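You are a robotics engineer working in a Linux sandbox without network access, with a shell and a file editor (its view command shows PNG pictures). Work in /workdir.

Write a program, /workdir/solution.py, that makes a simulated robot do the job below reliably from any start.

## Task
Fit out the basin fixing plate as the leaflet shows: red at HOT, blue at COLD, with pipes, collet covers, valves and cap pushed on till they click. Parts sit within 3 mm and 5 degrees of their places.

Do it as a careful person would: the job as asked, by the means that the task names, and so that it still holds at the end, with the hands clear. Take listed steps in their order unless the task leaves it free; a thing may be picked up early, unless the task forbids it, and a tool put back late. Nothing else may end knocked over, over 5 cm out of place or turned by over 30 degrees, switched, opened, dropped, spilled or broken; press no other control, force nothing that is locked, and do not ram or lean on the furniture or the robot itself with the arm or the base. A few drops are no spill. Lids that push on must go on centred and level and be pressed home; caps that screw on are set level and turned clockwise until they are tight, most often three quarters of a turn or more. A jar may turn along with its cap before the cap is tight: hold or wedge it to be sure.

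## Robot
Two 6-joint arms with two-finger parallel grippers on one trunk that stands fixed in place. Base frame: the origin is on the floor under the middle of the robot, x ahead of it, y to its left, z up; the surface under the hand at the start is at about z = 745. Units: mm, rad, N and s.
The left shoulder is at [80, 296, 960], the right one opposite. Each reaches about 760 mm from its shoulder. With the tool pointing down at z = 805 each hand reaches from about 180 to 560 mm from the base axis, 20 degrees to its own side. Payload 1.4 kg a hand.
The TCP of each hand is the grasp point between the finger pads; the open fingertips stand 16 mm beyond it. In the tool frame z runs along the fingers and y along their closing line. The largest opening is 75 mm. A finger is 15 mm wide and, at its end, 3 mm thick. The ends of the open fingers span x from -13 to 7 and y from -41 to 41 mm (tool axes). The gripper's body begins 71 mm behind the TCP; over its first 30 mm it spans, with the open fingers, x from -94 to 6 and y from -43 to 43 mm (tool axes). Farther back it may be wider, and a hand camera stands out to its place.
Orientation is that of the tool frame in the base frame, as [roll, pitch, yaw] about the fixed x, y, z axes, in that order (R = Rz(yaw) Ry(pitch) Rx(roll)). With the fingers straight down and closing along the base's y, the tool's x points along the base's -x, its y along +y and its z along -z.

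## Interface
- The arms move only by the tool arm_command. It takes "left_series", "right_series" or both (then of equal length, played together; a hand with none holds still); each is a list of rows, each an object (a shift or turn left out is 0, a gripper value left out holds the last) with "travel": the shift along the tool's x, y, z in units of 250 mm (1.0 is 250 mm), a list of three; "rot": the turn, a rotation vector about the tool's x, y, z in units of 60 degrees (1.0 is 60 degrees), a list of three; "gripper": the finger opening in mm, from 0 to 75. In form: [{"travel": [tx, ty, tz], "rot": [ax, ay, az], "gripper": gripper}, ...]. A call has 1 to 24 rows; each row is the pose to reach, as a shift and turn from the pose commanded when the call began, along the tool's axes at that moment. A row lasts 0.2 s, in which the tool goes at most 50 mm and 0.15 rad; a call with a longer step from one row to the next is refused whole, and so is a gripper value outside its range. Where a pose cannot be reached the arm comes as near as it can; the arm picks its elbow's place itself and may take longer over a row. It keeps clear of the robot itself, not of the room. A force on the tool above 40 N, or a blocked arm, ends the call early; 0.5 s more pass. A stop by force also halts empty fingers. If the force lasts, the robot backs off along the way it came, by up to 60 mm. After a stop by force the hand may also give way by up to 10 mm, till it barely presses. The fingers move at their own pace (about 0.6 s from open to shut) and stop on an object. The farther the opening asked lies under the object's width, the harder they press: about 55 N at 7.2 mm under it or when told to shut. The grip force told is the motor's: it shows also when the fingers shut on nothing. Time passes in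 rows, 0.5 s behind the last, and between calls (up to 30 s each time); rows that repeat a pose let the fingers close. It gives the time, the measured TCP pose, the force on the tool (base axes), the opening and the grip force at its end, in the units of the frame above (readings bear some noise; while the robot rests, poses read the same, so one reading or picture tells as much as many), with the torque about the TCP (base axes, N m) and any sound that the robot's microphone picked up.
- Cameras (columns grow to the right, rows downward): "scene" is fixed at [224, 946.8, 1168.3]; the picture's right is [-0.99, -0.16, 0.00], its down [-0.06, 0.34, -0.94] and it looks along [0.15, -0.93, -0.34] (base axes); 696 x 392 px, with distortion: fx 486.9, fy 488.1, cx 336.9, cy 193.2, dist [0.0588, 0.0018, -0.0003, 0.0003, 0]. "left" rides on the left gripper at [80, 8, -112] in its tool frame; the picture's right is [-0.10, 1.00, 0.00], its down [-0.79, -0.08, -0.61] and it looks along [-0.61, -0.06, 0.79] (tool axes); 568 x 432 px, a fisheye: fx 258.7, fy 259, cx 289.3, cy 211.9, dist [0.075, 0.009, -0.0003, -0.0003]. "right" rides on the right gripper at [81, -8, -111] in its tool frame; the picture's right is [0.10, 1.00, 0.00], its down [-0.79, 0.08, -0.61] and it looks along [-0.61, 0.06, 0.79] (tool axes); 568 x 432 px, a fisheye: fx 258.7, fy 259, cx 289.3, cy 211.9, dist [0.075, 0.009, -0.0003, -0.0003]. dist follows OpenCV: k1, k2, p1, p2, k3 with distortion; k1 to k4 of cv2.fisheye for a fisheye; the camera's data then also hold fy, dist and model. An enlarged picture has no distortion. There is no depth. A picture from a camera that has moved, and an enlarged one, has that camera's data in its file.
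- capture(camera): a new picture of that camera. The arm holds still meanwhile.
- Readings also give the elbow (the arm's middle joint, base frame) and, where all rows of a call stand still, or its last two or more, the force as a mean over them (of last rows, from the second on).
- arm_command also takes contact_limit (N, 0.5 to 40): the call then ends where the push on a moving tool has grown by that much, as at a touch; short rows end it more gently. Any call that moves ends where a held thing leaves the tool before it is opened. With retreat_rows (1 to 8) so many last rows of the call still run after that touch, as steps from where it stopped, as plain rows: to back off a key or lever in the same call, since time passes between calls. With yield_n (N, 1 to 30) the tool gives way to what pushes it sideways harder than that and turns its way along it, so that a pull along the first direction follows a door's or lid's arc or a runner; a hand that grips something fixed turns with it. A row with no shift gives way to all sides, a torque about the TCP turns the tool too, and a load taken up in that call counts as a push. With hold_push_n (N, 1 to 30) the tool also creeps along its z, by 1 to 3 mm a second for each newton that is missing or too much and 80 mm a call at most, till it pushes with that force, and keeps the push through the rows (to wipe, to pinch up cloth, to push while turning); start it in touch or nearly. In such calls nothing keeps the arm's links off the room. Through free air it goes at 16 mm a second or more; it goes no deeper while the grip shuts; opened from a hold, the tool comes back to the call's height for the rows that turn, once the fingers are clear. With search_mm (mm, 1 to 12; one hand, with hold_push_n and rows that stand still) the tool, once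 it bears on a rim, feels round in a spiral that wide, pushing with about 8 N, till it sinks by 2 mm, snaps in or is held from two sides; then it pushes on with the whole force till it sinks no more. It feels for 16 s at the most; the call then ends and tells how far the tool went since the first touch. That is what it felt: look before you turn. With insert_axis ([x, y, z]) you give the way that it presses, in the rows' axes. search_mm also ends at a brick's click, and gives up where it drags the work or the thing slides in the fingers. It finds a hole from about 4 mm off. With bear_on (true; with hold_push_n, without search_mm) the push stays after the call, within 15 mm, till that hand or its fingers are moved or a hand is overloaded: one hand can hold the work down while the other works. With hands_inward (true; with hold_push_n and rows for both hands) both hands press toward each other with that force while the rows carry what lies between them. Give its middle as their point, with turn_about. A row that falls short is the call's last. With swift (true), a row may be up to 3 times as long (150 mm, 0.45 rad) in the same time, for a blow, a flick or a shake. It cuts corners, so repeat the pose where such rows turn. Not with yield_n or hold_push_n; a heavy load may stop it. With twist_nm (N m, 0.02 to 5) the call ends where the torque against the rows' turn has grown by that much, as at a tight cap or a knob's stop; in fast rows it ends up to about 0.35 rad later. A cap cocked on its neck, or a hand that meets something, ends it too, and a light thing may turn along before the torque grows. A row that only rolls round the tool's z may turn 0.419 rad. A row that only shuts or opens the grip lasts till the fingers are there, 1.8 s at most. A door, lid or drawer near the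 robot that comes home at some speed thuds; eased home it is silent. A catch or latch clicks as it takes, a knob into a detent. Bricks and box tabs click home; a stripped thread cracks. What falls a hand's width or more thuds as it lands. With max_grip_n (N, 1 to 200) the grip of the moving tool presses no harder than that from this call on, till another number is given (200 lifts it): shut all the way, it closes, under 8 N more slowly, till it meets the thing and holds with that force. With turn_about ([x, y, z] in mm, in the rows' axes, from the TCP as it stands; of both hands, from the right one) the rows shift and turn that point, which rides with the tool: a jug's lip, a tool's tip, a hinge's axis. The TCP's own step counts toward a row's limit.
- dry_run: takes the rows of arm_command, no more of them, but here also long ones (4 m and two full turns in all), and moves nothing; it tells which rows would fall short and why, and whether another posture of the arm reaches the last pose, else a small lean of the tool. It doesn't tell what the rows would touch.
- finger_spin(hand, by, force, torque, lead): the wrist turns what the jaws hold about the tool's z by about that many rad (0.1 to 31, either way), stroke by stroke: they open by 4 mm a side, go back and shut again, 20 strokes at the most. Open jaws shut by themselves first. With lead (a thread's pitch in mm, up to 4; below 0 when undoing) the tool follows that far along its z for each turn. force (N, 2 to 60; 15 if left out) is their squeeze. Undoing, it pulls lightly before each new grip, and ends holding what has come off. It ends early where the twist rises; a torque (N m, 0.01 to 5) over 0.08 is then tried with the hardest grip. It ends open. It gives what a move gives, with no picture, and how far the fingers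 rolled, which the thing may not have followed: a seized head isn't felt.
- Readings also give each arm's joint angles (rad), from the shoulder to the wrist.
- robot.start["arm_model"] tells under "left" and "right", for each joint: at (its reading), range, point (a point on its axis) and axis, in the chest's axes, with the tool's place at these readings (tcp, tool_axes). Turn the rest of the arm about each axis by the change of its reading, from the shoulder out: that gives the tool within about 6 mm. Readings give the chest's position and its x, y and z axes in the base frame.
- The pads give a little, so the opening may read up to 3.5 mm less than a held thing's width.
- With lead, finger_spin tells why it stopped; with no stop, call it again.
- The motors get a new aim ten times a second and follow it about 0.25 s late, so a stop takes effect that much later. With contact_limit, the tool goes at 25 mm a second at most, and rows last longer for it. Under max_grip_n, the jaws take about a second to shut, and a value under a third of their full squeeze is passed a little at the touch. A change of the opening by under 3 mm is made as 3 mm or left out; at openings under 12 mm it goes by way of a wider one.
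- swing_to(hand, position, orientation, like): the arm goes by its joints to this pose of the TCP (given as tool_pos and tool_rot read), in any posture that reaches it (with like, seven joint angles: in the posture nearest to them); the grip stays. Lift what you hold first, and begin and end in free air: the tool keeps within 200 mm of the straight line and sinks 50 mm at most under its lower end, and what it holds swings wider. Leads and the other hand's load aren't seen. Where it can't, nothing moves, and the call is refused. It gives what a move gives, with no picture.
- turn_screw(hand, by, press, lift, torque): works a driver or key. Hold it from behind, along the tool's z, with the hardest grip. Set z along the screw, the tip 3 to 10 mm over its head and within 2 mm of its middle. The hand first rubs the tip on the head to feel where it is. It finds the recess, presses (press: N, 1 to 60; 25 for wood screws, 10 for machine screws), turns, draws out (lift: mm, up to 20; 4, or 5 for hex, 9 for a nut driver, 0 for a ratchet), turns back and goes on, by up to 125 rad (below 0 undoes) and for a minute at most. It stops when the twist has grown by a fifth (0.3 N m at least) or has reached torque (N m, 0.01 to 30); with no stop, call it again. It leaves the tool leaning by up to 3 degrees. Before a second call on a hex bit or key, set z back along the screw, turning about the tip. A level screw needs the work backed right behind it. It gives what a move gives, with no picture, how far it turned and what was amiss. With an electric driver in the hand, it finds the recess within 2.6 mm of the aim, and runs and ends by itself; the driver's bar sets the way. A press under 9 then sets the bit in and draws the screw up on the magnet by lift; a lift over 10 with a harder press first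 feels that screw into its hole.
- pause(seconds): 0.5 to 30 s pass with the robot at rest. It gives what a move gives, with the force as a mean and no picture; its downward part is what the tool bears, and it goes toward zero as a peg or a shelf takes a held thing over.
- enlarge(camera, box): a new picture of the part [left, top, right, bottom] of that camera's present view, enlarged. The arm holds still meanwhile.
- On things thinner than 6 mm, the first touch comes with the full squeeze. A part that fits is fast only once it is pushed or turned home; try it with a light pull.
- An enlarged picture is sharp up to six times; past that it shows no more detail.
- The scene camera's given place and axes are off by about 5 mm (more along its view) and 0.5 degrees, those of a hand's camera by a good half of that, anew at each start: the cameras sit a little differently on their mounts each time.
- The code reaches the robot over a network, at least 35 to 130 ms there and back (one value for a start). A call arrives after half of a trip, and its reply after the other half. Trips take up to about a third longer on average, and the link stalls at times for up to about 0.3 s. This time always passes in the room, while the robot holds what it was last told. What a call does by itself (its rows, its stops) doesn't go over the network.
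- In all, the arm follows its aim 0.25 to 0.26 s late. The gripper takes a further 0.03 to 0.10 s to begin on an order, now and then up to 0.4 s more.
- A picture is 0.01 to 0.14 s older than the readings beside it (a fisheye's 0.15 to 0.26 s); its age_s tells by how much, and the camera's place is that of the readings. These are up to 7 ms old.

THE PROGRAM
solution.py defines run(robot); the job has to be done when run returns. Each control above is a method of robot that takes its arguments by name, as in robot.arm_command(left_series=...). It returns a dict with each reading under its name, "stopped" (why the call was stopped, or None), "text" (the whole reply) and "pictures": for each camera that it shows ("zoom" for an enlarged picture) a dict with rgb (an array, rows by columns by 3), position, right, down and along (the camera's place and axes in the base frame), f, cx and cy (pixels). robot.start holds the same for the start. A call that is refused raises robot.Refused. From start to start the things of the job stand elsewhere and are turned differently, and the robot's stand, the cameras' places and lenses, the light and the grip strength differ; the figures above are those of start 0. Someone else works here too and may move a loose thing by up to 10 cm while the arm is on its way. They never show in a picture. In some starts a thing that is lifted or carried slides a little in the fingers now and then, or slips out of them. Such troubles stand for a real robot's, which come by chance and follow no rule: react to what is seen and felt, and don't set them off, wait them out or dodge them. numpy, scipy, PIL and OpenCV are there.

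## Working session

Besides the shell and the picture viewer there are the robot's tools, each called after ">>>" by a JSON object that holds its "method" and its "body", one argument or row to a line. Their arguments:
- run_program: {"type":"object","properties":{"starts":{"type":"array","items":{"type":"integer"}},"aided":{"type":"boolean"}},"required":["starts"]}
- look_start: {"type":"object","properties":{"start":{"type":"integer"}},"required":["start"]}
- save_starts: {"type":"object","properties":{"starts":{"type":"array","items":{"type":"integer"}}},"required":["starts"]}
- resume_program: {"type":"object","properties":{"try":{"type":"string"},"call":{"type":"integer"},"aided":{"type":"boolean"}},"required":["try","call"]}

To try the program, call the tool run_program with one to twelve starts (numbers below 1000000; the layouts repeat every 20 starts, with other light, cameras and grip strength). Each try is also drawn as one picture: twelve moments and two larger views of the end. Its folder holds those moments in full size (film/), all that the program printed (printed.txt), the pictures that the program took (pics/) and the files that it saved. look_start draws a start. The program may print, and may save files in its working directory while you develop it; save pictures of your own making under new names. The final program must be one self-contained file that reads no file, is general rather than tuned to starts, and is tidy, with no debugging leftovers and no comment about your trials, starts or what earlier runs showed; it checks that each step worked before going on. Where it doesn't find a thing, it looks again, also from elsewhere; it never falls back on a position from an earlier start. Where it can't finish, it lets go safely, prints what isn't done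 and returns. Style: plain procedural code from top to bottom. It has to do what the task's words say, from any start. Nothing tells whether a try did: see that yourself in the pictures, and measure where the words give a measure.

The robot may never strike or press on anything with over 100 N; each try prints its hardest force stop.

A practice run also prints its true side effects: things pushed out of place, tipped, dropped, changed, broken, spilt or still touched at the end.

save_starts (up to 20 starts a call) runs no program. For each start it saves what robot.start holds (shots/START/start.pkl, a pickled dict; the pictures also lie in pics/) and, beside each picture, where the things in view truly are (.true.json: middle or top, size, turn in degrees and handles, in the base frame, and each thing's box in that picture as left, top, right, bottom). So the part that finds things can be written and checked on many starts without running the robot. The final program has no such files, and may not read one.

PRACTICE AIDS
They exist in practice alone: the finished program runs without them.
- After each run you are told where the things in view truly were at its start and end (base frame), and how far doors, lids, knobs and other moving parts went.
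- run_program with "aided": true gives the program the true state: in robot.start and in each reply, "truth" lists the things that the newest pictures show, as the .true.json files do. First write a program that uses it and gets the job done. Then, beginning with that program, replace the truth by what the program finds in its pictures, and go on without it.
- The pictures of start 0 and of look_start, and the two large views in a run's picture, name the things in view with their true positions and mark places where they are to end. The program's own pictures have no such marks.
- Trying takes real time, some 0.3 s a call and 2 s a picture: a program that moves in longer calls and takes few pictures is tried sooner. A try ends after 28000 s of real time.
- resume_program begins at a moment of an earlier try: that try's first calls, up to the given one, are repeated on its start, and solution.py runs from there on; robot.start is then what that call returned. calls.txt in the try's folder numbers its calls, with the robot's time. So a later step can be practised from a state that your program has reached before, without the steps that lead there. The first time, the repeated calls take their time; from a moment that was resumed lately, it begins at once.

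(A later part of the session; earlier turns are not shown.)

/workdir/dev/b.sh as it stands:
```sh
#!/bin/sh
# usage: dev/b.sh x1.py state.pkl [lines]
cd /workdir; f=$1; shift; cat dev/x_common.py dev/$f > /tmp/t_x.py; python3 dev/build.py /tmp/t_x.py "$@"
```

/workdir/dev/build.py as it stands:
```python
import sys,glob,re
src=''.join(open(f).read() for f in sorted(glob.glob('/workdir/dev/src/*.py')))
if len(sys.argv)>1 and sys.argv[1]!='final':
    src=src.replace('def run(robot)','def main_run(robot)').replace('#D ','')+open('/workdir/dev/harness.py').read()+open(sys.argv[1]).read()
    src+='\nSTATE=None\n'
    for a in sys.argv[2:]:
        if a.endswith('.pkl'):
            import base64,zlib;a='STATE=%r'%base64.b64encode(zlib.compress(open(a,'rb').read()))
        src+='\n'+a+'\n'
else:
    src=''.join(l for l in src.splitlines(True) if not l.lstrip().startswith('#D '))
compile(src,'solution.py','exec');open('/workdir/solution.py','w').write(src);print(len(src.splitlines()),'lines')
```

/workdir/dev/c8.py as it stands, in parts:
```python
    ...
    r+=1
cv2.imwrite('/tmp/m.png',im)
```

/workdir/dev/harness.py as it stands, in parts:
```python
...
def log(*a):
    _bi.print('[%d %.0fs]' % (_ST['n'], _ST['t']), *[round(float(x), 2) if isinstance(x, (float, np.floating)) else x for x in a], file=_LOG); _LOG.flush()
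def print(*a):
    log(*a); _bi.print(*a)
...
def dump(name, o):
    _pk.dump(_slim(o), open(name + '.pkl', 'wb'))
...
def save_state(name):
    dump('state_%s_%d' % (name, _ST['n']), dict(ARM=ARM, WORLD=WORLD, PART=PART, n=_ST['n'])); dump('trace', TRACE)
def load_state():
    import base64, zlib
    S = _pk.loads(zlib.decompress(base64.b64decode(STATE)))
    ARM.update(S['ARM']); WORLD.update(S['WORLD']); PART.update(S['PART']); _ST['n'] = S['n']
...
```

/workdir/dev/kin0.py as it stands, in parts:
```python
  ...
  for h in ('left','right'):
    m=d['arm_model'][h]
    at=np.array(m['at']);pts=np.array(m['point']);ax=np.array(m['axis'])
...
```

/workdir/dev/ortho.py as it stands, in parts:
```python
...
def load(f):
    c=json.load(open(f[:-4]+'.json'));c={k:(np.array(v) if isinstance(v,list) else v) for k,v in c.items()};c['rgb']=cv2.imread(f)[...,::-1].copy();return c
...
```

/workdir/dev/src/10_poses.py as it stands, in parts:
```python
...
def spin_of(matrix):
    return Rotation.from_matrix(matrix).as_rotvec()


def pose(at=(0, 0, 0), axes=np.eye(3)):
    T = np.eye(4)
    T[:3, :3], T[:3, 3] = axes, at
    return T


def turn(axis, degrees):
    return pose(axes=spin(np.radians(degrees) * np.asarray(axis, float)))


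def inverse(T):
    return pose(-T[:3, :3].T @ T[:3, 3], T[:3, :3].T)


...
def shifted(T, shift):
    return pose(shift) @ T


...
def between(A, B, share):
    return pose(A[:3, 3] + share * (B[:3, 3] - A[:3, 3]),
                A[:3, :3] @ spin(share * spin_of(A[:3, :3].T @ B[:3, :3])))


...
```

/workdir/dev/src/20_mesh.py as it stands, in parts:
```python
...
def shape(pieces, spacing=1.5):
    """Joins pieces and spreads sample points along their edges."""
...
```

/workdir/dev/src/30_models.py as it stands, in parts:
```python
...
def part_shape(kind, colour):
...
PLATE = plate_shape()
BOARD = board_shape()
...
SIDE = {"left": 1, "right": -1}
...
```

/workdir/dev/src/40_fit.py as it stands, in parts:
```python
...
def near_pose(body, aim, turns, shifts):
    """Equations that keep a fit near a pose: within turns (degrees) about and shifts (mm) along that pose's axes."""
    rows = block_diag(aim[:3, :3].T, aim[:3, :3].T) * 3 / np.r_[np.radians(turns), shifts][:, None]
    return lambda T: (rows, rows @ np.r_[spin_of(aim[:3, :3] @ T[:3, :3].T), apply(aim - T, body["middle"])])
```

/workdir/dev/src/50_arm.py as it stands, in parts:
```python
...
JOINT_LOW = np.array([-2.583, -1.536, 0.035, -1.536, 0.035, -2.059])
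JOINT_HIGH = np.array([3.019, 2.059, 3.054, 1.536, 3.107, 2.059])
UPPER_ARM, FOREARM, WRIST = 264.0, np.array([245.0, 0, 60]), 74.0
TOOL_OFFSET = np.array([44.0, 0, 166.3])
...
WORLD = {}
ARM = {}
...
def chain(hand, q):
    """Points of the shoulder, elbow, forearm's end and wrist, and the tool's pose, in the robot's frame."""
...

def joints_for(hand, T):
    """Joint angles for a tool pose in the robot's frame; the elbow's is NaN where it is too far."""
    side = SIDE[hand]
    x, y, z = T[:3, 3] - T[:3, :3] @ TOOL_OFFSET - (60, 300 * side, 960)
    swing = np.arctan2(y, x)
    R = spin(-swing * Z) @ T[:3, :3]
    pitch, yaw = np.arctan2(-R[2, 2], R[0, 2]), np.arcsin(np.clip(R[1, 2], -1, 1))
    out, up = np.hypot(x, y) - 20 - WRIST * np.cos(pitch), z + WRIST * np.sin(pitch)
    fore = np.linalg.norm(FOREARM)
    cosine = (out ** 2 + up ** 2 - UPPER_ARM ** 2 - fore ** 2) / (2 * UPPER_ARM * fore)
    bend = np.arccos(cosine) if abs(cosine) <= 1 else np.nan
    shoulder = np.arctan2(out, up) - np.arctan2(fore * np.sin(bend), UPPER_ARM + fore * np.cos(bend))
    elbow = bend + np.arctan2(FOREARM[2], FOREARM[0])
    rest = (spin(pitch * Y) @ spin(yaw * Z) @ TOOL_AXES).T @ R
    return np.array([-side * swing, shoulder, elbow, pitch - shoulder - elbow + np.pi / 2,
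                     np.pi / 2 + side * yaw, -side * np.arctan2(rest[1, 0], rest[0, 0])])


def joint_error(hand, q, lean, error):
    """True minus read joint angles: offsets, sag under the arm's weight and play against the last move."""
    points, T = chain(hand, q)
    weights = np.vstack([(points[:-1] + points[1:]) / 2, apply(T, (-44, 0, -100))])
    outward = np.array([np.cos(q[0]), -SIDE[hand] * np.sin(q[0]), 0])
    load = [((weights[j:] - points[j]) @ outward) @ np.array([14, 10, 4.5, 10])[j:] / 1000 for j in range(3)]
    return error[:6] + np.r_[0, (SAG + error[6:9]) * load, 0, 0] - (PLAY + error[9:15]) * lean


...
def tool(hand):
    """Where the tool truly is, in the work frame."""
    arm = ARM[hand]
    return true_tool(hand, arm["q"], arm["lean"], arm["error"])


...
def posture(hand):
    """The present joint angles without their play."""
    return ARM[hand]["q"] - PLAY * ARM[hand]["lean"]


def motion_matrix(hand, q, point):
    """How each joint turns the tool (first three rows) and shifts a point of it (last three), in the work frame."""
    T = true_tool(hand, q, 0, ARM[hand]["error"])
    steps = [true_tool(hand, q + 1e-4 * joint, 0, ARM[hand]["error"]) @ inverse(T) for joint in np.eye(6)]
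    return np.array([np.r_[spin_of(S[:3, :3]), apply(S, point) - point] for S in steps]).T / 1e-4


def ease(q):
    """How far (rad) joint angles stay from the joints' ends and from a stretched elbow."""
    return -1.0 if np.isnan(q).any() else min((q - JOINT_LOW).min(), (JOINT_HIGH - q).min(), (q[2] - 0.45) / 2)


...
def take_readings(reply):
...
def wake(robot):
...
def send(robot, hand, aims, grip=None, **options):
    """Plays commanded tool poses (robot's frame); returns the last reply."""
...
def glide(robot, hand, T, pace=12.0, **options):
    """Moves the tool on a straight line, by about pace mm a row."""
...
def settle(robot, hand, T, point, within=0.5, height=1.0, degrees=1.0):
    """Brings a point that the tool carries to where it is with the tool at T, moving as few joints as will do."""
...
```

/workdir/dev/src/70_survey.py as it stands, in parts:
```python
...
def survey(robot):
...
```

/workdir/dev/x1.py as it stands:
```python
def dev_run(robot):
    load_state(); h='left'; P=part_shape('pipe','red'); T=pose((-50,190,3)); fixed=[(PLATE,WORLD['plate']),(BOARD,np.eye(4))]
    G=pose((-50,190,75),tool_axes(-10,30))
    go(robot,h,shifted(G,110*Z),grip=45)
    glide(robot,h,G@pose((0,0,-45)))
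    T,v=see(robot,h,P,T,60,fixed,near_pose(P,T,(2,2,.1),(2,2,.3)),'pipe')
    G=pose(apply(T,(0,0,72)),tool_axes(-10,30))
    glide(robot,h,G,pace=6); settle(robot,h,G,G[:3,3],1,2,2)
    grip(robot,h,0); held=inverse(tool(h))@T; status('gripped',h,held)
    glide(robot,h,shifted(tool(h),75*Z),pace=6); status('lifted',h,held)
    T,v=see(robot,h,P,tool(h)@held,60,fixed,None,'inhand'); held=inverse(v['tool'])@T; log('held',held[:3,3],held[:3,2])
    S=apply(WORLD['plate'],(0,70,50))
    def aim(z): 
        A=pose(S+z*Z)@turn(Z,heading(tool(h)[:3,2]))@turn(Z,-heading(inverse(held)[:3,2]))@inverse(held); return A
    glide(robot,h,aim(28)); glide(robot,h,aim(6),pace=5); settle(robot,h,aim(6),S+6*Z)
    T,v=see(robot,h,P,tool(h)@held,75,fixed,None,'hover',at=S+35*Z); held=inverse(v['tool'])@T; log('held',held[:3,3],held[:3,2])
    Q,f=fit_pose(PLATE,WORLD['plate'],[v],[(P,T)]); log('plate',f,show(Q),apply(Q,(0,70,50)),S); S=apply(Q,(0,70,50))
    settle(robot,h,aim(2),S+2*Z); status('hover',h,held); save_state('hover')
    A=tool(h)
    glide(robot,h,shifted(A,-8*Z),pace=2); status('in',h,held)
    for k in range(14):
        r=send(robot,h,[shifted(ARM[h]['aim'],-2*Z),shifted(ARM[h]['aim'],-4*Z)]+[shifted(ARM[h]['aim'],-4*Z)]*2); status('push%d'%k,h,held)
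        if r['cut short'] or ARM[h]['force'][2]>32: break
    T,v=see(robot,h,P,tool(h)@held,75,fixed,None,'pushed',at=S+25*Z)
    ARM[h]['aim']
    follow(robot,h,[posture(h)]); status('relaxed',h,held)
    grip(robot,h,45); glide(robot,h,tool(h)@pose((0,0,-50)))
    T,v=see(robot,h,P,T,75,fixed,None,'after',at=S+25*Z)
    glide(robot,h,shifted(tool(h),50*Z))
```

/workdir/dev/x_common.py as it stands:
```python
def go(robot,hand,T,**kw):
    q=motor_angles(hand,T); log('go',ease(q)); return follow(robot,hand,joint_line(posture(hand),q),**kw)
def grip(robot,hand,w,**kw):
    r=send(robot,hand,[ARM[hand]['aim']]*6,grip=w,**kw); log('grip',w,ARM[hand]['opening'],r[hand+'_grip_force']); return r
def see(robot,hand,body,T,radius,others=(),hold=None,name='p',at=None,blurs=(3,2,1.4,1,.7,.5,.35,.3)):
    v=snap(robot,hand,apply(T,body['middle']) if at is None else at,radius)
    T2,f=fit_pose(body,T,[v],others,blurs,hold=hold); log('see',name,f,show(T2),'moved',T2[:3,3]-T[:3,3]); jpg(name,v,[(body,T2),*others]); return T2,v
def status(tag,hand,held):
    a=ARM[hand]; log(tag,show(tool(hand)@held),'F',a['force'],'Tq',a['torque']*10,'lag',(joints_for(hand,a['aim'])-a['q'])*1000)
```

```bash
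cd /workdir && cut -c1-200 runs/010_start0/log.txt; rm -f /tmp/m.png; cat > dev/vm.py <<'EOF'
import sys,glob,cv2,numpy as np
run=sys.argv[1];fs=sorted(glob.glob('/workdir/runs/'+run+'/v*.jpg'))
if len(sys.argv)>2: fs=[f for f in fs if any(k in f.split('/')[-1] for k in sys.argv[2].split(','))]
if len(sys.argv)>3: fs=eval('fs[%s]'%sys.argv[3])
S=int(sys.argv[4]) if len(sys.argv)>4 else 420;cols=min(len(fs),1700//S);M=np.zeros(((len(fs)+cols-1)//cols*S,cols*S,3),np.uint8)
for k,f in enumerate(fs):
    i=cv2.imread(f);s=S/max(i.shape[:2]);i=cv2.resize(i,None,fx=s,fy=s,interpolation=cv2.INTER_AREA)[:S,:S];i=(255*(i/255.)**.8).astype(np.uint8)
    cv2.putText(i,f.split('/')[-1][1:-4],(3,14),0,.5,(0,255,255));M[k//cols*S:k//cols*S+i.shape[0],k%cols*S:k%cols*S+i.shape[1]]=i
cv2.imwrite('/tmp/m.png',M)
EOF
python3 dev/vm.py 010_start0 v : 560
```

```text
[48 0s] go 0.6
[51 111s] see pipe 0.76 [-49.  191.5   3.    0.4  -0.2] moved [1.  1.5 0. ]
[52 115s]       settle 0 [ 0.  -0.4  0.2  2.6  0.7  1.3]
[53 117s]       settle 1 [-0.5 -0.  -0.1  0.9 -0.9  0.9]
[54 118s]       settle 2 [-0.4  0.2 -0.1 -0.4 -0.6  0.2]
[55 121s] grip 0 13.8 55.3
[55 121s] gripped [-49.  191.5   3.    0.4  -0.2] F [-3.   0.3  1.1] Tq [0.6 0.5 0.2] lag [  2.9   8.9 -10.2 -10.6 -11.4  -2.1]
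[56 125s] lifted [-48.6 190.9  74.6   0.6  -0.1] F [ 0.9  0.9 -4.9] Tq [-0.1 -0.5  0.5] lag [  3.1 -26.6 -16.2   8.8  -6.3  -0.1]
[57 125s] see inhand 0.77 [-47.4 191.   75.1   2.4   0.1] moved [1.1 0.1 0.4]
[57 125s] held [37.4 -0.4 61.3] [-0.5  0.  -0.8]
[59 131s]       settle 0 [ 0.2  0.8 -0.  -2.9  1.9 -4.4]
[60 133s]       settle 1 [-0.4  0.2  0.5 -0.8  0.4 -0.2]
[61 135s]       settle 2 [-0.6 -0.4  0.5  2.1 -0.7  1.2]
[62 137s]       settle 3 [-0.4  0.1  0.6 -0.2  0.3  0.3]
[63 137s] see hover 0.69 [ 0.3 70.6 56.   0.3 -0.8] moved [-0.2  0.6  0.3]
[63 137s] held [37.5  0.  61.4] [-0.5  0.  -0.8]
[63 137s] plate 0.62 [0.1 1.2 1.1 0.2 0.2] [ 0.6 71.4 50.9] [ 0.3 70.3 50. ]
[63 137s]       settle 0 [-0.8 -0.4  1.1 -0.1  1.  -2.7]
[64 139s]       settle 1 [-0.7 -0.5 -0.2  0.   0.2 -1.1]
[65 141s]       settle 2 [-0.8 -0.5 -0.3 -0.1 -0.1 -1.1]
[66 143s]       settle 3 [-0.8 -0.5 -0.3 -0.2 -0.1 -1.1]
[67 145s]       settle 4 [-0.8 -0.5 -0.3 -0.2 -0.1 -1.1]
[68 147s]       settle 5 [-0.8 -0.5 -0.3 -0.2 -0.2 -1.1]
[69 148s]       settle 6 [-0.7 -0.5 -0.4 -0.   0.  -0.9]
[69 148s] hover [ 0.6 71.3 53.8  0.5 -0.7] F [0.8 0.  1.1] Tq [ 0.6  0.7 -0.4] lag [ 1.1  6.5 -4.3 -3.1  3.2 15.5]
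[70 151s] in [ 2.5 70.4 48.2  0.3 -0.6] F [-0.1 -0.1  2.4] Tq [ 0.8  0.7 -0.4] lag [  0.5  19.6  16.8 -19.3  -0.7   9.7]
[71 152s] push0 [ 2.3 70.5 47.1  0.3 -0.6] F [0.  0.2 4.8] Tq [ 0.2  1.1 -0.8] lag [  0.4  24.3  21.1 -28.3  -0.8   9.6]
[72 154s] push1 [ 1.6 70.8 39.2  0.5 -0.6] F [0.1 0.7 2.7] Tq [ 0.8  0.7 -0.7] lag [  0.6  20.2  12.7 -18.7   0.6   9.5]
[73 155s] push2 [ 1.9 70.8 34.8  0.5 -0.6] F [-0.4 -0.1  2.3] Tq [ 0.7  0.6 -0.5] lag [  0.8  19.5  12.3 -17.5   0.7   9.7]
[74 157s] push3 [ 2.  70.8 31.6  0.5 -0.7] F [0.  0.  3.1] Tq [ 0.6  0.8 -0.6] lag [  1.3  20.5  13.9 -20.2   1.   10.2]
[75 158s] push4 [ 1.6 70.8 29.3  0.6 -0.7] F [-0.3 -0.4  3.8] Tq [ 1.   0.9 -0.2] lag [  1.4  23.3  17.1 -27.9   2.5  10. ]
[76 160s] push5 [ 1.7 70.8 28.6  0.5 -0.6] F [-1.4 -0.3  5.7] Tq [ 0.8  1.9 -0.1] lag [  1.3  30.2  20.7 -36.4   2.2  10.2]
[77 161s] push6 [ 1.8 70.7 28.7  0.5 -0.6] F [-0.3  0.9  6.9] Tq [ 1.4  2.5 -0.5] lag [  1.1  35.7  27.6 -48.9   1.5   9.1]
[78 162s] push7 [ 2.1 70.5 28.4  0.4 -0.6] F [-1.3  0.1  9.6] Tq [ 1.   2.9 -0.1] lag [  0.9  42.5  31.6 -57.8   1.1   9.1]
[79 164s] push8 [ 2.3 70.5 28.4  0.4 -0.6] F [-1.2  0.1 11.2] Tq [ 0.9  3.  -0.2] lag [  1.   48.6  37.7 -69.9   1.2   9.2]
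[80 165s] push9 [ 2.8 70.3 27.3  0.1 -0.5] F [-0.6  0.3 13.5] Tq [ 1.1  4.3 -0.3] lag [  1.1  58.6  34.8 -70.    0.1   9.9]
[81 167s] push10 [ 5.6 69.4 27.8 -0.4 -0.3] F [-2.6  1.  12.7] Tq [ 1.5  3.2 -0.3] lag [  1.4  63.8  38.2 -69.9  -2.1   9.3]
[82 168s] push11 [ 5.9 69.3 27.8 -0.5 -0.3] F [-3.2  0.3 15.6] Tq [ 1.2  4.3 -0.1] lag [  0.8  70.6  42.7 -80.2  -2.6   8.8]
[83 170s] push12 [ 6.  69.3 27.5 -0.5 -0.3] F [-5.   1.7 17. ] Tq [ 1.   4.1 -0.5] lag [  0.7  76.8  48.5 -92.3  -2.6   8.8]
[84 171s] push13 [ 6.5 69.2 27.4 -0.6 -0.2] F [-5.3  2.8 19.3] Tq [ 1.5  4.6 -0.4] lag [   0.8   84.4   51.4 -100.8   -2.9    9. ]
[85 171s] see pushed 0.67 [-4.8 71.7 28.5 13.5 -3.5] moved [-11.4   2.5   1.2]
[86 173s] relaxed [ 6.7 69.1 28.  -0.7 -0.2] F [-5.6  2.   4.1] Tq [ 0.4  0.3 -0.8] lag [  1.5  17.5  10.9 -15.7  -2.2   8.1]
[87 175s] grip 45 44.5 0.2
[89 178s] see after 0.62 [-10.5  73.1  29.9  18.7  -4. ] moved [-5.7  1.4  1.4]
[90 180s] real 198 s, waiting 133 s
```

View /tmp/m.png

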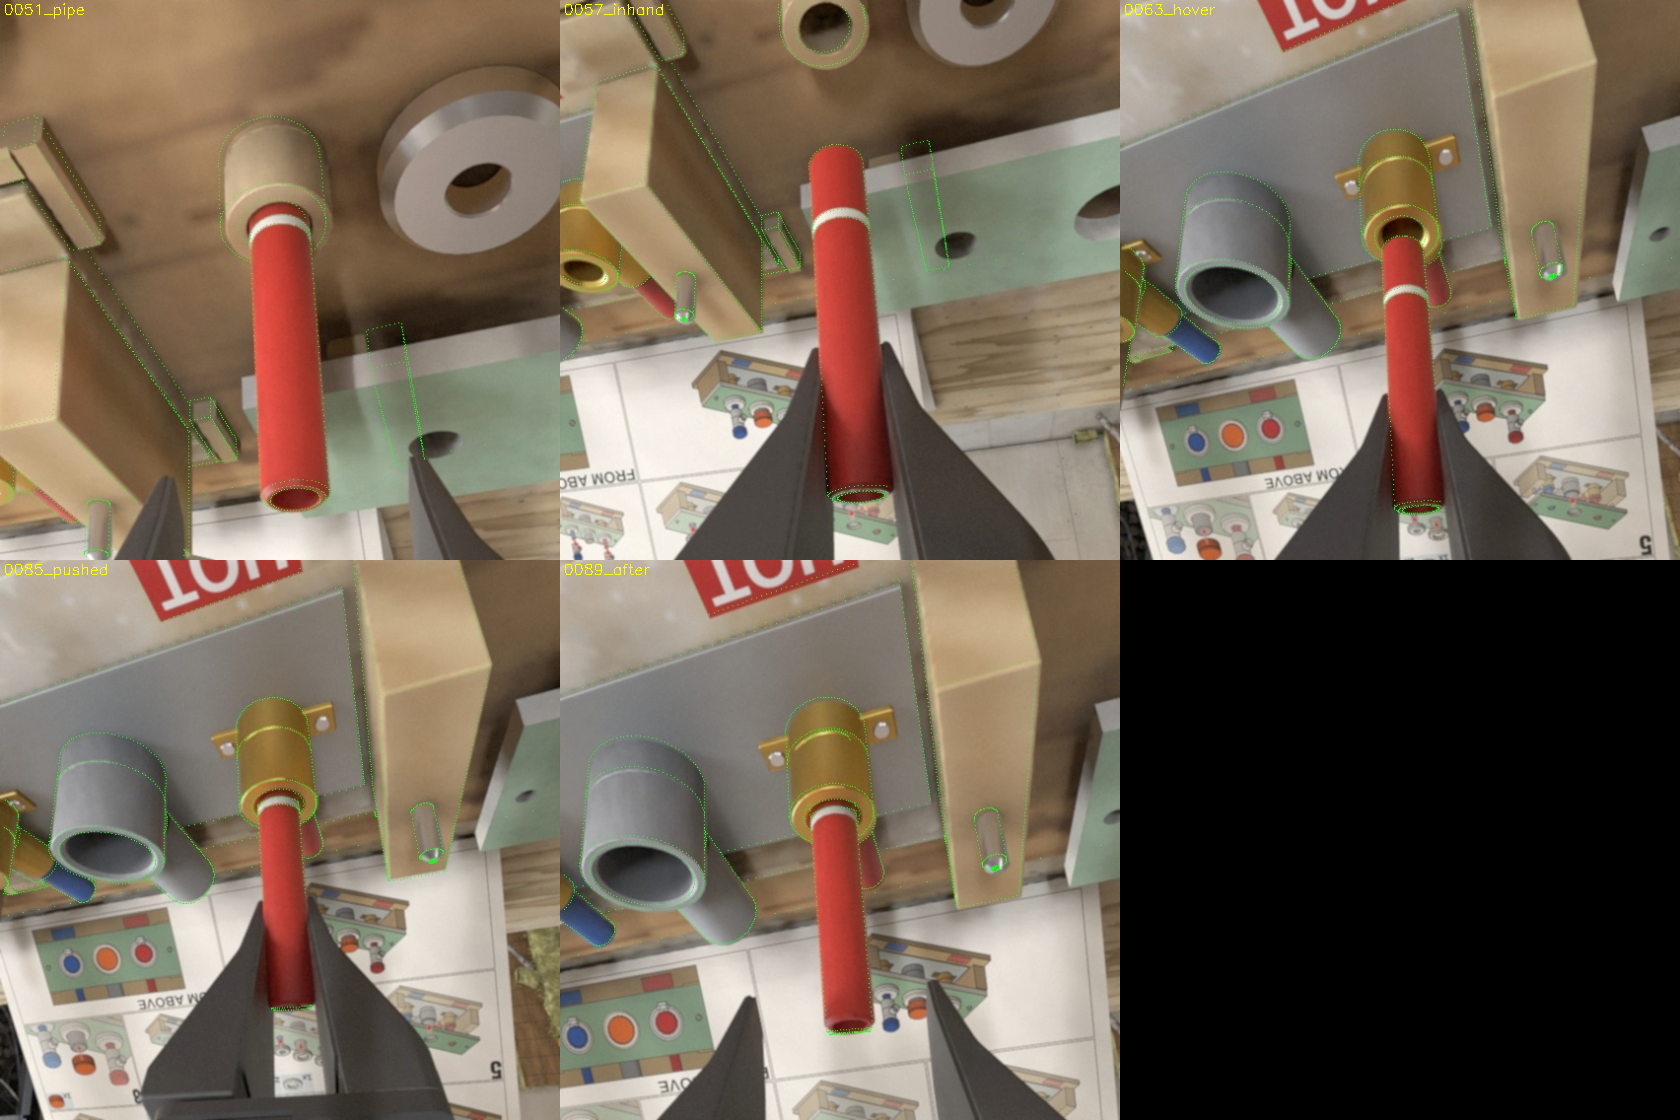

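```bash
cd /workdir && sed -n '47,50p;69,71p' runs/010_start0/calls.txt; ls runs/010_start0/*.pkl; python3 - <<'EOF'
s=open('dev/x1.py').read()
s=s.replace("save_state('hover')","ARM[h]['held']=held; save_state('hover')")
import pickle,numpy as np
S=pickle.load(open('runs/010_start0/state_hover_69.pkl','rb'))
print(S['ARM']['left'].keys())
EOF
cat > dev/x2.py <<'EOF'
def dev_run(robot):
    load_state(); h='left'; P=part_shape('pipe','red'); fixed=[(PLATE,WORLD['plate']),(BOARD,np.eye(4))]
    held=inverse(tool(h))@pose((0.6,71.3,53.8)); A=tool(h); S=np.array([.6,71.3,50])
    r=send(robot,h,[ARM[h]['aim']]*3,hold_push_n=28,search_mm=5,insert_axis=(-A[2,:3]).tolist()); status('searched',h,held); log(r['text'])
    r=take_readings(robot.pause(seconds=1)); status('after',h,held)
    T=pose((.6,71.3,28.5)); T,v=see(robot,h,P,T,60,fixed,near_pose(P,T,(1,1,.1),(.5,.5,3)),'pushed',at=S+15*Z)
    r=send(robot,h,[ARM[h]['aim']],grip=45); status('open',h,held)
    glide(robot,h,tool(h)@pose((0,0,-50)))
EOF
dev/b.sh x2.py runs/010_start0/state_hover_69.pkl
```

```text
47 100.3 s capture
48 104.0 s arm_command
49 108.5 s arm_command
50 111.3 s arm_command
69 148.4 s arm_command
70 150.9 s arm_command
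71 152.3 s arm_command
runs/010_start0/state_hover_69.pkl
runs/010_start0/trace.pkl
dict_keys(['q', 'lean', 'aim', 'drift', 'slack', 'error', 'held', 'grip', 'cast', 'mount', 'lens', 'opening', 'force', 'torque'])
993 lines
```

>>> {"method": "resume_program", "body": {
  "try": "010_start0",
  "call": 69
}}

```text
start 0: the program ran to its end; ended at 166 s after 5 calls; force stops 0; side effects: none; picture: runs/011_start0/film.png
truly, at the start (base frame, mm): chrome pipe rose middle [493.0, 310.0, 763.0], turned -81.0 degrees; chrome pipe rose middle [408.0, 193.0, 763.0], turned -177.0 degrees; moisture board patch middle [590.0, 360.0, 779.0], turned -90.0 degrees; waste pipe collar middle [441.0, -110.0, 762.0], turned 96.0 degrees; hot tail pipe middle [480.0, 260.0, 807.0], turned -90.0 degrees; hot collet cover middle [461.0, -200.0, 762.0], turned -144.0 degrees; hot stop valve middle [347.0, 352.0, 763.0], turned -94.0 degrees; cold tail pipe middle [595.0, -120.0, 807.0], turned -90.0 degrees; cold collet cover middle [298.0, 201.0, 750.0], turned -66.0 degrees; cold stop valve middle [504.0, -308.0, 771.0], turned -58.0 degrees; waste tail pipe middle [608.0, -161.0, 773.0], turned -116.0 degrees; waste test cap middle [567.0, -249.0, 767.0], turned 144.0 degrees; basin fixing plate middle [530.0, 70.0, 798.0], turned -90.0 degrees; basin tails board middle [510.0, 70.0, 762.0], turned -90.0 degrees
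truly, at the end (base frame, mm): chrome pipe rose middle [493.0, 310.0, 763.0], turned -81.0 degrees; chrome pipe rose middle [408.0, 193.0, 763.0], turned -177.0 degrees; moisture board patch middle [590.0, 360.0, 779.0], turned -90.0 degrees; waste pipe collar middle [441.0, -110.0, 762.0], turned 96.0 degrees; hot tail pipe middle [625.0, 100.0, 770.0], turned -111.0 degrees; hot collet cover middle [461.0, -200.0, 762.0], turned -144.0 degrees; hot stop valve middle [347.0, 352.0, 763.0], turned -94.0 degrees; cold collet cover middle [298.0, 201.0, 750.0], turned -66.0 degrees; cold stop valve middle [504.0, -308.0, 771.0], turned -58.0 degrees; waste test cap middle [567.0, -249.0, 767.0], turned 144.0 degrees; basin fixing plate middle [530.0, 70.0, 798.0], turned -90.0 degrees; basin tails board middle [510.0, 70.0, 762.0], turned -90.0 degrees; basin leaflet middle [773.0, 44.0, 878.0], turned -91.0 degrees
```

```bash
cd /workdir && cut -c1-400 runs/011_start0/log.txt | grep -v '^right\|^chest'
```

```text
[70 161s]    >> arm_command {'hold_push_n': 28, 'search_mm': 5, 'insert_axis': [0.5386516139409538, -0.019300347967529705, 0.8423075064174231]} None ['the left tool went since the first touch: [13.6, -2.7, 0.2]']
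[70 161s] searched [20.3 63.7 49.5 -3.6  1.5] F [-1.1  0.3  8.6] Tq [ 1.   2.1 -0.6] lag [ 0.4  3.1 -4.3 -2.2 -1.   3.1]
[70 161s] time_s: 160.7
left_tool_pos: [546.7, 137.7, 870.7]
left_tool_rot: [-3.122, 0.586, 3.0]
left_contact_force: [-1.1, 0.3, 8.6]
left_mean force: [-3.17, 1.01, 8.99]
left_ft_torque: [0.1, 0.21, -0.06]
left_gripper_width: 13.3
left_grip_force: 55.1
left_joint angles: [0.337, 0.639, 0.0, 1.482, 0.442, 1.658, 0.162]
left_elbow: [226.9, 241.1, 1171.9]
left joints allow a turn about the tool's z of: [2.269, -1.92]
the left tool went since the first touch: [13.6, -2.7, 0.2]
[71 162s] after [20.6 63.5 49.4 -3.7  1.6] F [-0.3  1.2  9.9] Tq [ 0.8  2.3 -0.4] lag [ 0.3  3.3 -5.5  0.7 -1.4  3.3]
[72 162s] see pushed 0.21 [ 0.6 71.1 25.3 -0.4 -1.3] moved [-0.  -0.2 -3.2]
[73 164s] open [ 8.4 67.6 24.3 -0.9  0.7] F [-2.   0.7  1.6] Tq [-0.1  0.  -0.4] lag [ -0.9 -30.9 -31.    8.3  -3.   -0.6]
[74 166s] real 89 s, waiting 42 s
```

```bash
cd /workdir && cat > dev/x2.py <<'EOF'
def dev_run(robot):
    load_state(); h='left'; P=part_shape('pipe','red'); fixed=[(PLATE,WORLD['plate']),(BOARD,np.eye(4))]
    held=inverse(tool(h))@pose((0.6,71.3,53.8)); A=tool(h); S=np.array([.6,71.3,50]); arm=ARM[h]
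    glide(robot,h,shifted(A,-24*Z),pace=2); status('in',h,held)
    K=np.array([80,80,80,5,5,5.]); q0=arm['q'].copy(); a0=joints_for(h,arm['aim']); rec=[]
    def push(F,tag):
        p=tool(h)[:3,3]; M=motion_matrix(h,posture(h),p); dq=M[3:].T@F/1000/K
        r=send(robot,h,[between(arm['aim'],chain(h,a0+dq)[1],s) for s in (.33,.66,1,1,1,1,1)]); status(tag,h,held); 
        Fm=np.array(r[h+'_mean force']); A=chain(h,arm['q'])[1];Sx=[chain(h,arm['q']+1e-5*e)[1] for e in np.eye(6)]
        log('       mean',Fm,'tau',10*np.array([(spin_of(B[:3,:3]@A[:3,:3].T)@arm['torque']+(B-A)[:3,3]@Fm/1000)/1e-5 for B in Sx])); return r
    for f in (3,6,9,12,15,18,21,24,27,30):
        if push(-f*Z,'push%d'%f)['cut short']: break
    for F in ((3,0,-10),(-3,0,-10),(0,3,-10),(0,-3,-10),(0,0,-10),(0,0,0)): push(np.array(F,float),str(F))
    T=pose((.6,71.3,28.5)); T,v=see(robot,h,P,T,60,fixed,near_pose(P,T,(1,1,.1),(.5,.5,3)),'pushed',at=S+15*Z)
    r=send(robot,h,[ARM[h]['aim']],grip=45); status('open',h,held)
    glide(robot,h,tool(h)@pose((0,0,-50)))
    T,v=see(robot,h,P,T,60,fixed,near_pose(P,T,(1,1,.1),(.5,.5,3)),'after',at=S+15*Z)
EOF
dev/b.sh x2.py runs/010_start0/state_hover_69.pkl
```

```text
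1002 lines
```

>>> {"method": "resume_program", "body": {
  "try": "010_start0",
  "call": 69
}}

```text
start 0: the program ran to its end; ended at 190 s after 21 calls; force stops 0; side effects: none; picture: runs/012_start0/film.png
truly, at the start (base frame, mm): chrome pipe rose middle [493.0, 310.0, 763.0], turned -81.0 degrees; chrome pipe rose middle [408.0, 193.0, 763.0], turned -177.0 degrees; moisture board patch middle [590.0, 360.0, 779.0], turned -90.0 degrees; waste pipe collar middle [441.0, -110.0, 762.0], turned 96.0 degrees; hot tail pipe middle [480.0, 260.0, 807.0], turned -90.0 degrees; hot collet cover middle [461.0, -200.0, 762.0], turned -144.0 degrees; hot stop valve middle [347.0, 352.0, 763.0], turned -94.0 degrees; cold tail pipe middle [595.0, -120.0, 807.0], turned -90.0 degrees; cold collet cover middle [298.0, 201.0, 750.0], turned -66.0 degrees; cold stop valve middle [504.0, -308.0, 771.0], turned -58.0 degrees; waste tail pipe middle [608.0, -161.0, 773.0], turned -116.0 degrees; waste test cap middle [567.0, -249.0, 767.0], turned 144.0 degrees; basin fixing plate middle [530.0, 70.0, 798.0], turned -90.0 degrees; basin tails board middle [510.0, 70.0, 762.0], turned -90.0 degrees
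truly, at the end (base frame, mm): chrome pipe rose middle [493.0, 310.0, 763.0], turned -81.0 degrees; chrome pipe rose middle [408.0, 193.0, 763.0], turned -177.0 degrees; moisture board patch middle [590.0, 360.0, 779.0], turned -90.0 degrees; waste pipe collar middle [441.0, -110.0, 762.0], turned 96.0 degrees; hot tail pipe middle [529.0, 140.0, 833.0], turned -83.0 degrees; hot collet cover middle [461.0, -200.0, 762.0], turned -144.0 degrees; hot stop valve middle [347.0, 352.0, 763.0], turned -94.0 degrees; cold tail pipe middle [595.0, -120.0, 807.0], turned -90.0 degrees; cold collet cover middle [298.0, 201.0, 750.0], turned -66.0 degrees; cold stop valve middle [504.0, -308.0, 771.0], turned -58.0 degrees; waste tail pipe middle [608.0, -161.0, 773.0], turned -116.0 degrees; waste test cap middle [567.0, -249.0, 767.0], turned 144.0 degrees; basin fixing plate middle [529.0, 70.0, 798.0], turned -90.0 degrees; basin tails board middle [510.0, 70.0, 762.0], turned -90.0 degrees; basin leaflet middle [773.0, 44.0, 878.0], turned -91.0 degrees
```

```bash
cd /workdir && cut -c1-300 runs/012_start0/log.txt; rm /tmp/m.png; python3 dev/vm.py 012_start0 v : 560
```

```text
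[70 152s] in [ 1.7 70.5 32.  -0.2  0.2] F [-0.5 -0.3  2.5] Tq [ 0.4  0.7 -0.2] lag [  1.2  23.1  10.2 -15.9   1.1   6. ]
[71 154s] push3 [ 0.1 71.  29.1  0.2  0.1] F [ 1.4 -0.2  5.2] Tq [ 0.3 -0.5  0. ] lag [ 0.9 36.7 20.9 36.3 -5.5  5.3]
[71 154s]        mean [ 0.9 -0.1  4.5] tau [ -0.9 -22.7 -17.3  -5.9   1.   -0.2]
[72 157s] push6 [-0.9 71.4 28.3  0.4  0.1] F [ 0.8 -0.7  7.6] Tq [ 0.  -0.9 -0.3] lag [ 1.7 54.2 32.  86.3 -9.3  7.8]
[72 157s]        mean [ 0.7 -0.2  7.4] tau [  0.  -36.8 -26.4  -8.3   0.7  -0.3]
[73 159s] push9 [-2.8 72.  27.1  0.8 -0. ] F [0.  0.5 9.7] Tq [ 0.1 -1.9 -0.5] lag [  0.5  71.9  42.3 133.8 -17.1   8.3]
[73 159s]        mean [-0.2  0.4  9.9] tau [ -1.3 -48.3 -31.8  -8.6   1.7  -0.8]
[74 161s] push12 [-4.3 72.6 26.1  1.1 -0.2] F [ 0.   1.8 12.5] Tq [-0.2 -2.9 -0.2] lag [  1.9  88.1  55.8 177.3 -21.7   8.6]
[74 161s]        mean [-0.8  0.6 11.9] tau [ -1.2 -57.9 -36.7  -9.4   1.9  -0.5]
[75 163s] push15 [-5.2 72.8 25.7  1.3 -0.2] F [ 1.1  0.2 15.2] Tq [ 0.2 -3.5 -0.5] lag [  0.2 105.7  67.5 221.9 -29.1   9.1]
[75 163s]        mean [ 0.5  0.9 14.5] tau [ -4.4 -71.7 -48.8 -14.5   3.6  -1.2]
[76 165s]    >> arm_command {} None ['heard: snap']
[76 165s] push18 [-7.7 73.9 22.7  1.9 -0.5] F [ 2.5  0.5 15.5] Tq [-0.4 -2.6  0. ] lag [  1.8 118.7  78.8 264.6 -33.9  10.9]
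[76 165s]        mean [ 2.1  0.2 17. ] tau [ -4.2 -84.8 -61.1 -19.2   3.   -0.3]
[77 167s] push21 [-8.7 73.4 22.1  2.3 -0.4] F [ 3.6 -1.1 20.3] Tq [-0.3 -2.3 -0.3] lag [  3.9 131.7  97.6 295.3 -35.2  11.4]
[77 167s]        mean [ 3.7 -0.2 19.9] tau [ -4.6 -99.9 -74.8 -24.6   3.2  -0.5]
[78 169s] push24 [-10.8  74.1  18.4   2.8  -0.6] F [ 2.1 -0.2 21.1] Tq [-1.4 -4.8 -0.7] lag [  3.5 142.7 108.6 334.4 -38.9  11.3]
[78 169s]        mean [ 2.4  0.3 21.4] tau [  -4.4 -107.8  -77.   -24.6    3.    -0.7]
[79 171s] push27 [-12.   74.6  16.8   3.   -0.7] F [ 5.7 -1.1 24.2] Tq [-1.7 -5.9 -0.5] lag [  3.8 158.7 116.  371.  -44.9  12. ]
[79 171s]        mean [ 5.9 -0.8 23.7] tau [  -5.2 -124.   -96.9  -35.8    3.5   -0.2]
[80 174s]    >> arm_command {} stopped in row 7 (left hand): the arm was blocked; the commanded pose is now the measured one ['stops so far: 1', 'stopped in row 7 (left hand): the arm was blocked; the commanded pose is now the measured one']
[80 174s] push30 [-3.5 70.5 25.5  1.4  0.1] F [ 1.5 -0.4  1. ] Tq [0.9 1.8 0. ] lag [ 0.4  4.3 -1.6 -3.8 -1.   3.1]
[80 174s]        mean [ 6.5 -0.9 25.9] tau [  -5.7 -127.9  -99.2  -32.3    3.5   -0.2]
[81 176s]    >> arm_command {} None ['stops so far: 1']
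[81 176s] (3, 0, -10) [-0.8 70.6 25.5  0.4  0.3] F [ 1.6 -0.8 14.6] Tq [-0.1  3.2 -0.2] lag [ 0.1 72.9 31.2 31.2 15.7  1.3]
[81 176s]        mean [ 1.8 -1.  15.4] tau [  2.  -72.7 -52.  -13.8  -0.7   0.4]
[82 178s]    >> arm_command {} None ['stops so far: 1']
[82 178s] (-3, 0, -10) [-5.3 72.3 24.3  1.3 -0. ] F [ 4.6  0.3 12.1] Tq [-0.7 -2.5 -0.6] lag [  8.9  79.7  54.9 276.5 -41.7  12.4]
[82 178s]        mean [ 4.6 -0.1 10.7] tau [ -6.3 -57.8 -49.8 -20.7   2.8  -0.7]
[83 180s]    >> arm_command {} None ['stops so far: 1']
[83 180s] (0, 3, -10) [-3.5 74.6 24.8  1.  -0.3] F [-1.  -1.6 10.9] Tq [-5.  -0.7 -1. ] lag [ -9.8  76.7  48.  191.5  71.2 -18.4]
[83 180s]        mean [ 0.1 -1.7 10.9] tau [  8.6 -54.5 -38.4 -12.1  -6.2   2.2]
[84 182s]    >> arm_command {} None ['stops so far: 1']
[84 182s] (0, -3, -10) [-3.6 70.6 24.6  1.   0.4] F [ 3.   2.4 12.9] Tq [ 2.  -0.9  0.4] lag [  19.2   75.1   37.6  107.7 -103.    31.4]
[84 182s]        mean [ 1.8  2.8 12.6] tau [-16.4 -60.6 -42.1 -11.7   8.1  -2. ]
[85 184s]    >> arm_command {} None ['stops so far: 1']
[85 184s] (0, 0, -10) [-3.7 71.5 24.8  1.   0.3] F [ 3.4 -0.9 12.5] Tq [-1.3 -1.8 -0.6] lag [  2.8  75.4  43.7 151.4 -11.8   5.2]
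[85 184s]        mean [ 3.  -0.8 12.5] tau [ -0.5 -64.7 -50.9 -18.7   0.3   0.1]
[86 186s]    >> arm_command {} None ['stops so far: 1']
[86 186s] (0, 0, 0) [ 0.2 70.3 26.7  0.3  0.5] F [-0.4  0.1  6. ] Tq [-1.4  2.  -0.3] lag [ 2.3 17.2  4.  -7.4  3.8  4. ]
[86 186s]        mean [0.4 0.6 5.9] tau [ -3.3 -26.8 -17.8  -3.8  -0.3   0.3]
[87 186s] see pushed 0.69 [-0.3 70.5 27.3  0.6 -0. ] moved [-0.9 -0.8 -1.2]
[88 188s]    >> arm_command {} None ['stops so far: 1']
[88 188s] open [-0.7 70.8 25.3  0.5  0.4] F [-0.2  0.7  2.4] Tq [-0.8 -0.6 -0.3] lag [  1.9  12.7   3.8 -10.1   2.3   2.1]
[89 190s]    >> arm_command {} None ['stops so far: 1']
[90 190s] see after 0.73 [-0.1 70.9 28.8  0.6 -0.1] moved [0.2 0.4 1.4]
[90 190s] real 141 s, waiting 139 s
```

```bash
cd /workdir
python3 - <<'EOF'
s=open('dev/src/50_arm.py').read()
a=s.index("def joints_for");b=s.index("def joint_error")
s=s[:a]+'''def joints_for(hand, T):
    """Joint angles for a tool pose in the robot's frame, or for many; NaN where the pose is too far."""
    side = SIDE[hand]
    x, y, z = np.moveaxis(T[..., :3, 3] - T[..., :3, :3] @ TOOL_OFFSET - (60, 300 * side, 960), -1, 0)
    swing = np.arctan2(y, x)
    cos, sin = np.cos(swing)[..., None], np.sin(swing)[..., None]
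    ahead, across, above = cos * T[..., 0, :3] + sin * T[..., 1, :3], cos * T[..., 1, :3] - sin * T[..., 0, :3], T[..., 2, :3]
    pitch, yaw = np.arctan2(-above[..., 2], ahead[..., 2]), np.arcsin(across[..., 2].clip(-1, 1))
    below = -np.sin(pitch)[..., None] * ahead - np.cos(pitch)[..., None] * above
    out, up = np.hypot(x, y) - 20 - WRIST * np.cos(pitch), z + WRIST * np.sin(pitch)
    fore = np.linalg.norm(FOREARM)
    cosine = (out ** 2 + up ** 2 - UPPER_ARM ** 2 - fore ** 2) / (2 * UPPER_ARM * fore)
    bend = np.where(abs(cosine) <= 1, np.arccos(cosine.clip(-1, 1)), np.nan)
    shoulder = np.arctan2(out, up) - np.arctan2(fore * np.sin(bend), UPPER_ARM + fore * np.cos(bend))
    elbow = bend + np.arctan2(FOREARM[2], FOREARM[0])
    return np.stack([-side * swing, shoulder, elbow, pitch - shoulder - elbow + np.pi / 2,
                     np.pi / 2 + side * yaw, side * np.arctan2(below[..., 1], below[..., 0])], -1)


'''+s[b:]
s=s.replace('''    return -1.0 if np.isnan(q).any() else min((q - JOINT_LOW).min(), (JOINT_HIGH - q).min(), (q[2] - 0.45) / 2)''','''    return np.nan_to_num(np.minimum(np.minimum(q - JOINT_LOW, JOINT_HIGH - q).min(-1), (q[..., 2] - 0.45) / 2), nan=-1.0)''')
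open('dev/src/50_arm.py','w').write(s)
EOF
cat > dev/p1.py <<'EOF'
from lib import *
rng=np.random.default_rng(0)
for h in SIDE:
    Q=rng.uniform([-1,0,.6,-1,.3,-2],[1,1,2,1,2.8,2],(50,6));print(abs(joints_for(h,np.array([chain(h,q)[1] for q in Q]))-Q).max())
S=pickle.load(open('shots/0/start.pkl','rb'));print([j['range'] for j in S['arm_model']['left']['joints']] if 'joints' in S['arm_model']['left'] else S['arm_model']['left'])
def G(y,a,s): # tool in patch frame
    return pose((-45+8,y,6))@turn(Z,a)@turn(Y,90)@turn(Z,90*s)
for px in (530,580):
  for py in (-30,20,70,120):
    out=[]
    for tilt in (0,5):
      best=[]
      for y in (-60,-35,0,35):
        for a in range(-45,46,15):
          for s in (1,-1):
            g=G(y,a,s);A=pose((px+60,py+290,757+16.5))@g;A=pose(A[:3,3])@turn(Y,20)@pose(axes=A[:3,:3])
            e=[ease(joints_for('left',A))]
            for z in (64,130):
                e.append(ease(joints_for('left',pose((px,py,757+z))@turn(Y,tilt)@g)))
            best.append((round(min(e),2),y,a,s,np.round(e,2).tolist()))
      best.sort(reverse=True);out.append((best[0],max(b for b in best if b[1]==0 and abs(b[2])<=30)[:4]))
    print(px,py,str(out).replace('np.float64',''))
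EOF
python3 dev/p1.py
```

```text
4.9960036108132044e-15
2.1094237467877974e-15
{'at': [0.21956, 0.14451, 0.0, 1.65143, 1.34635, 1.57917, 0.21101], 'range': [[-2.58309, 3.01942], [-1.53589, 2.05949], [0.0, 0.0], [0.03491, 3.05433], [-1.53589, 1.53589], [0.03491, 3.10669], [-2.05949, 2.05949]], 'point': [[60.0, 300.0, -40.9], [79.5, 295.6, 0.0], [79.5, 295.6, 0.0], [116.6, 287.3, 261.2], [362.8, 232.4, 265.0], [401.3, 223.8, 191.0], [362.8, 232.7, 155.7]], 'axis': [[0.0, 0.0, -1.0], [0.2178, 0.976, 0.0], [0.0, 0.0, 0.0], [0.2178, 0.976, 0.0], [0.2178, 0.976, 0.0], [0.976, -0.2178, -0.0008], [-0.0011, -0.0084, 1.0]], 'slides': [False, False, False, False, False, False, False], 'tcp': [318.9, 234.2, 24.7], 'tool_axes': [[-1.0, 0.0086, -0.001], [0.0086, 0.9999, 0.0084], [0.0011, 0.0084, -1.0]]}
530 -30 [(((0.34), -60, 0, 1, [0.34, 0.41, 0.49]), ((0.3), 0, 15, 1)), (((0.34), -60, 0, 1, [0.34, 0.48, 0.52]), ((0.31), 0, 15, 1))]
530 20 [(((0.32), -35, 15, 1, [0.36, 0.32, 0.32]), ((0.22), 0, 15, 1)), (((0.33), -35, 15, 1, [0.36, 0.33, 0.33]), ((0.31), 0, 15, 1))]
530 70 [(((0.25), -60, 15, 1, [0.32, 0.25, 0.35]), ((0.17), 0, 30, 1)), (((0.32), -60, 15, 1, [0.32, 0.36, 0.36]), ((0.26), 0, 15, 1))]
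530 120 [(((0.19), -35, 30, 1, [0.36, 0.19, 0.19]), ((0.11), 0, 30, 1)), (((0.3), 35, 30, 1, [0.3, 0.31, 0.31]), ((0.25), 0, 30, 1))]
580 -30 [(((0.43), -35, 0, 1, [0.46, 0.43, 0.49]), ((0.37), 0, 15, 1)), (((0.45), -35, 0, 1, [0.46, 0.45, 0.49]), ((0.42), 0, 0, 1))]
580 20 [(((0.4), -35, 15, 1, [0.52, 0.4, 0.4]), ((0.35), 0, 15, 1)), (((0.45), 0, 15, 1, [0.47, 0.45, 0.45]), ((0.45), 0, 15, 1))]
580 70 [(((0.38), -60, 15, 1, [0.48, 0.38, 0.43]), ((0.24), 0, 30, 1)), (((0.46), -35, 15, 1, [0.46, 0.47, 0.47]), ((0.42), 0, 15, 1))]
580 120 [(((0.26), -35, 30, 1, [0.53, 0.26, 0.26]), ((0.25), 0, 30, 1)), (((0.44), -60, 15, 1, [0.44, 0.45, 0.51]), ((0.32), 0, 30, 1))]
```

```bash
cd /workdir && cat > dev/t_survey.py <<'EOF'
def dev_run(robot):
    wake(robot); views,points=survey(robot); save_state('survey'); dump('survey',dict(views=views,points=points,ARM=ARM,WORLD=WORLD,truth=robot.start.get('truth')))
EOF
python3 dev/build.py dev/t_survey.py
```

```text
977 lines
```

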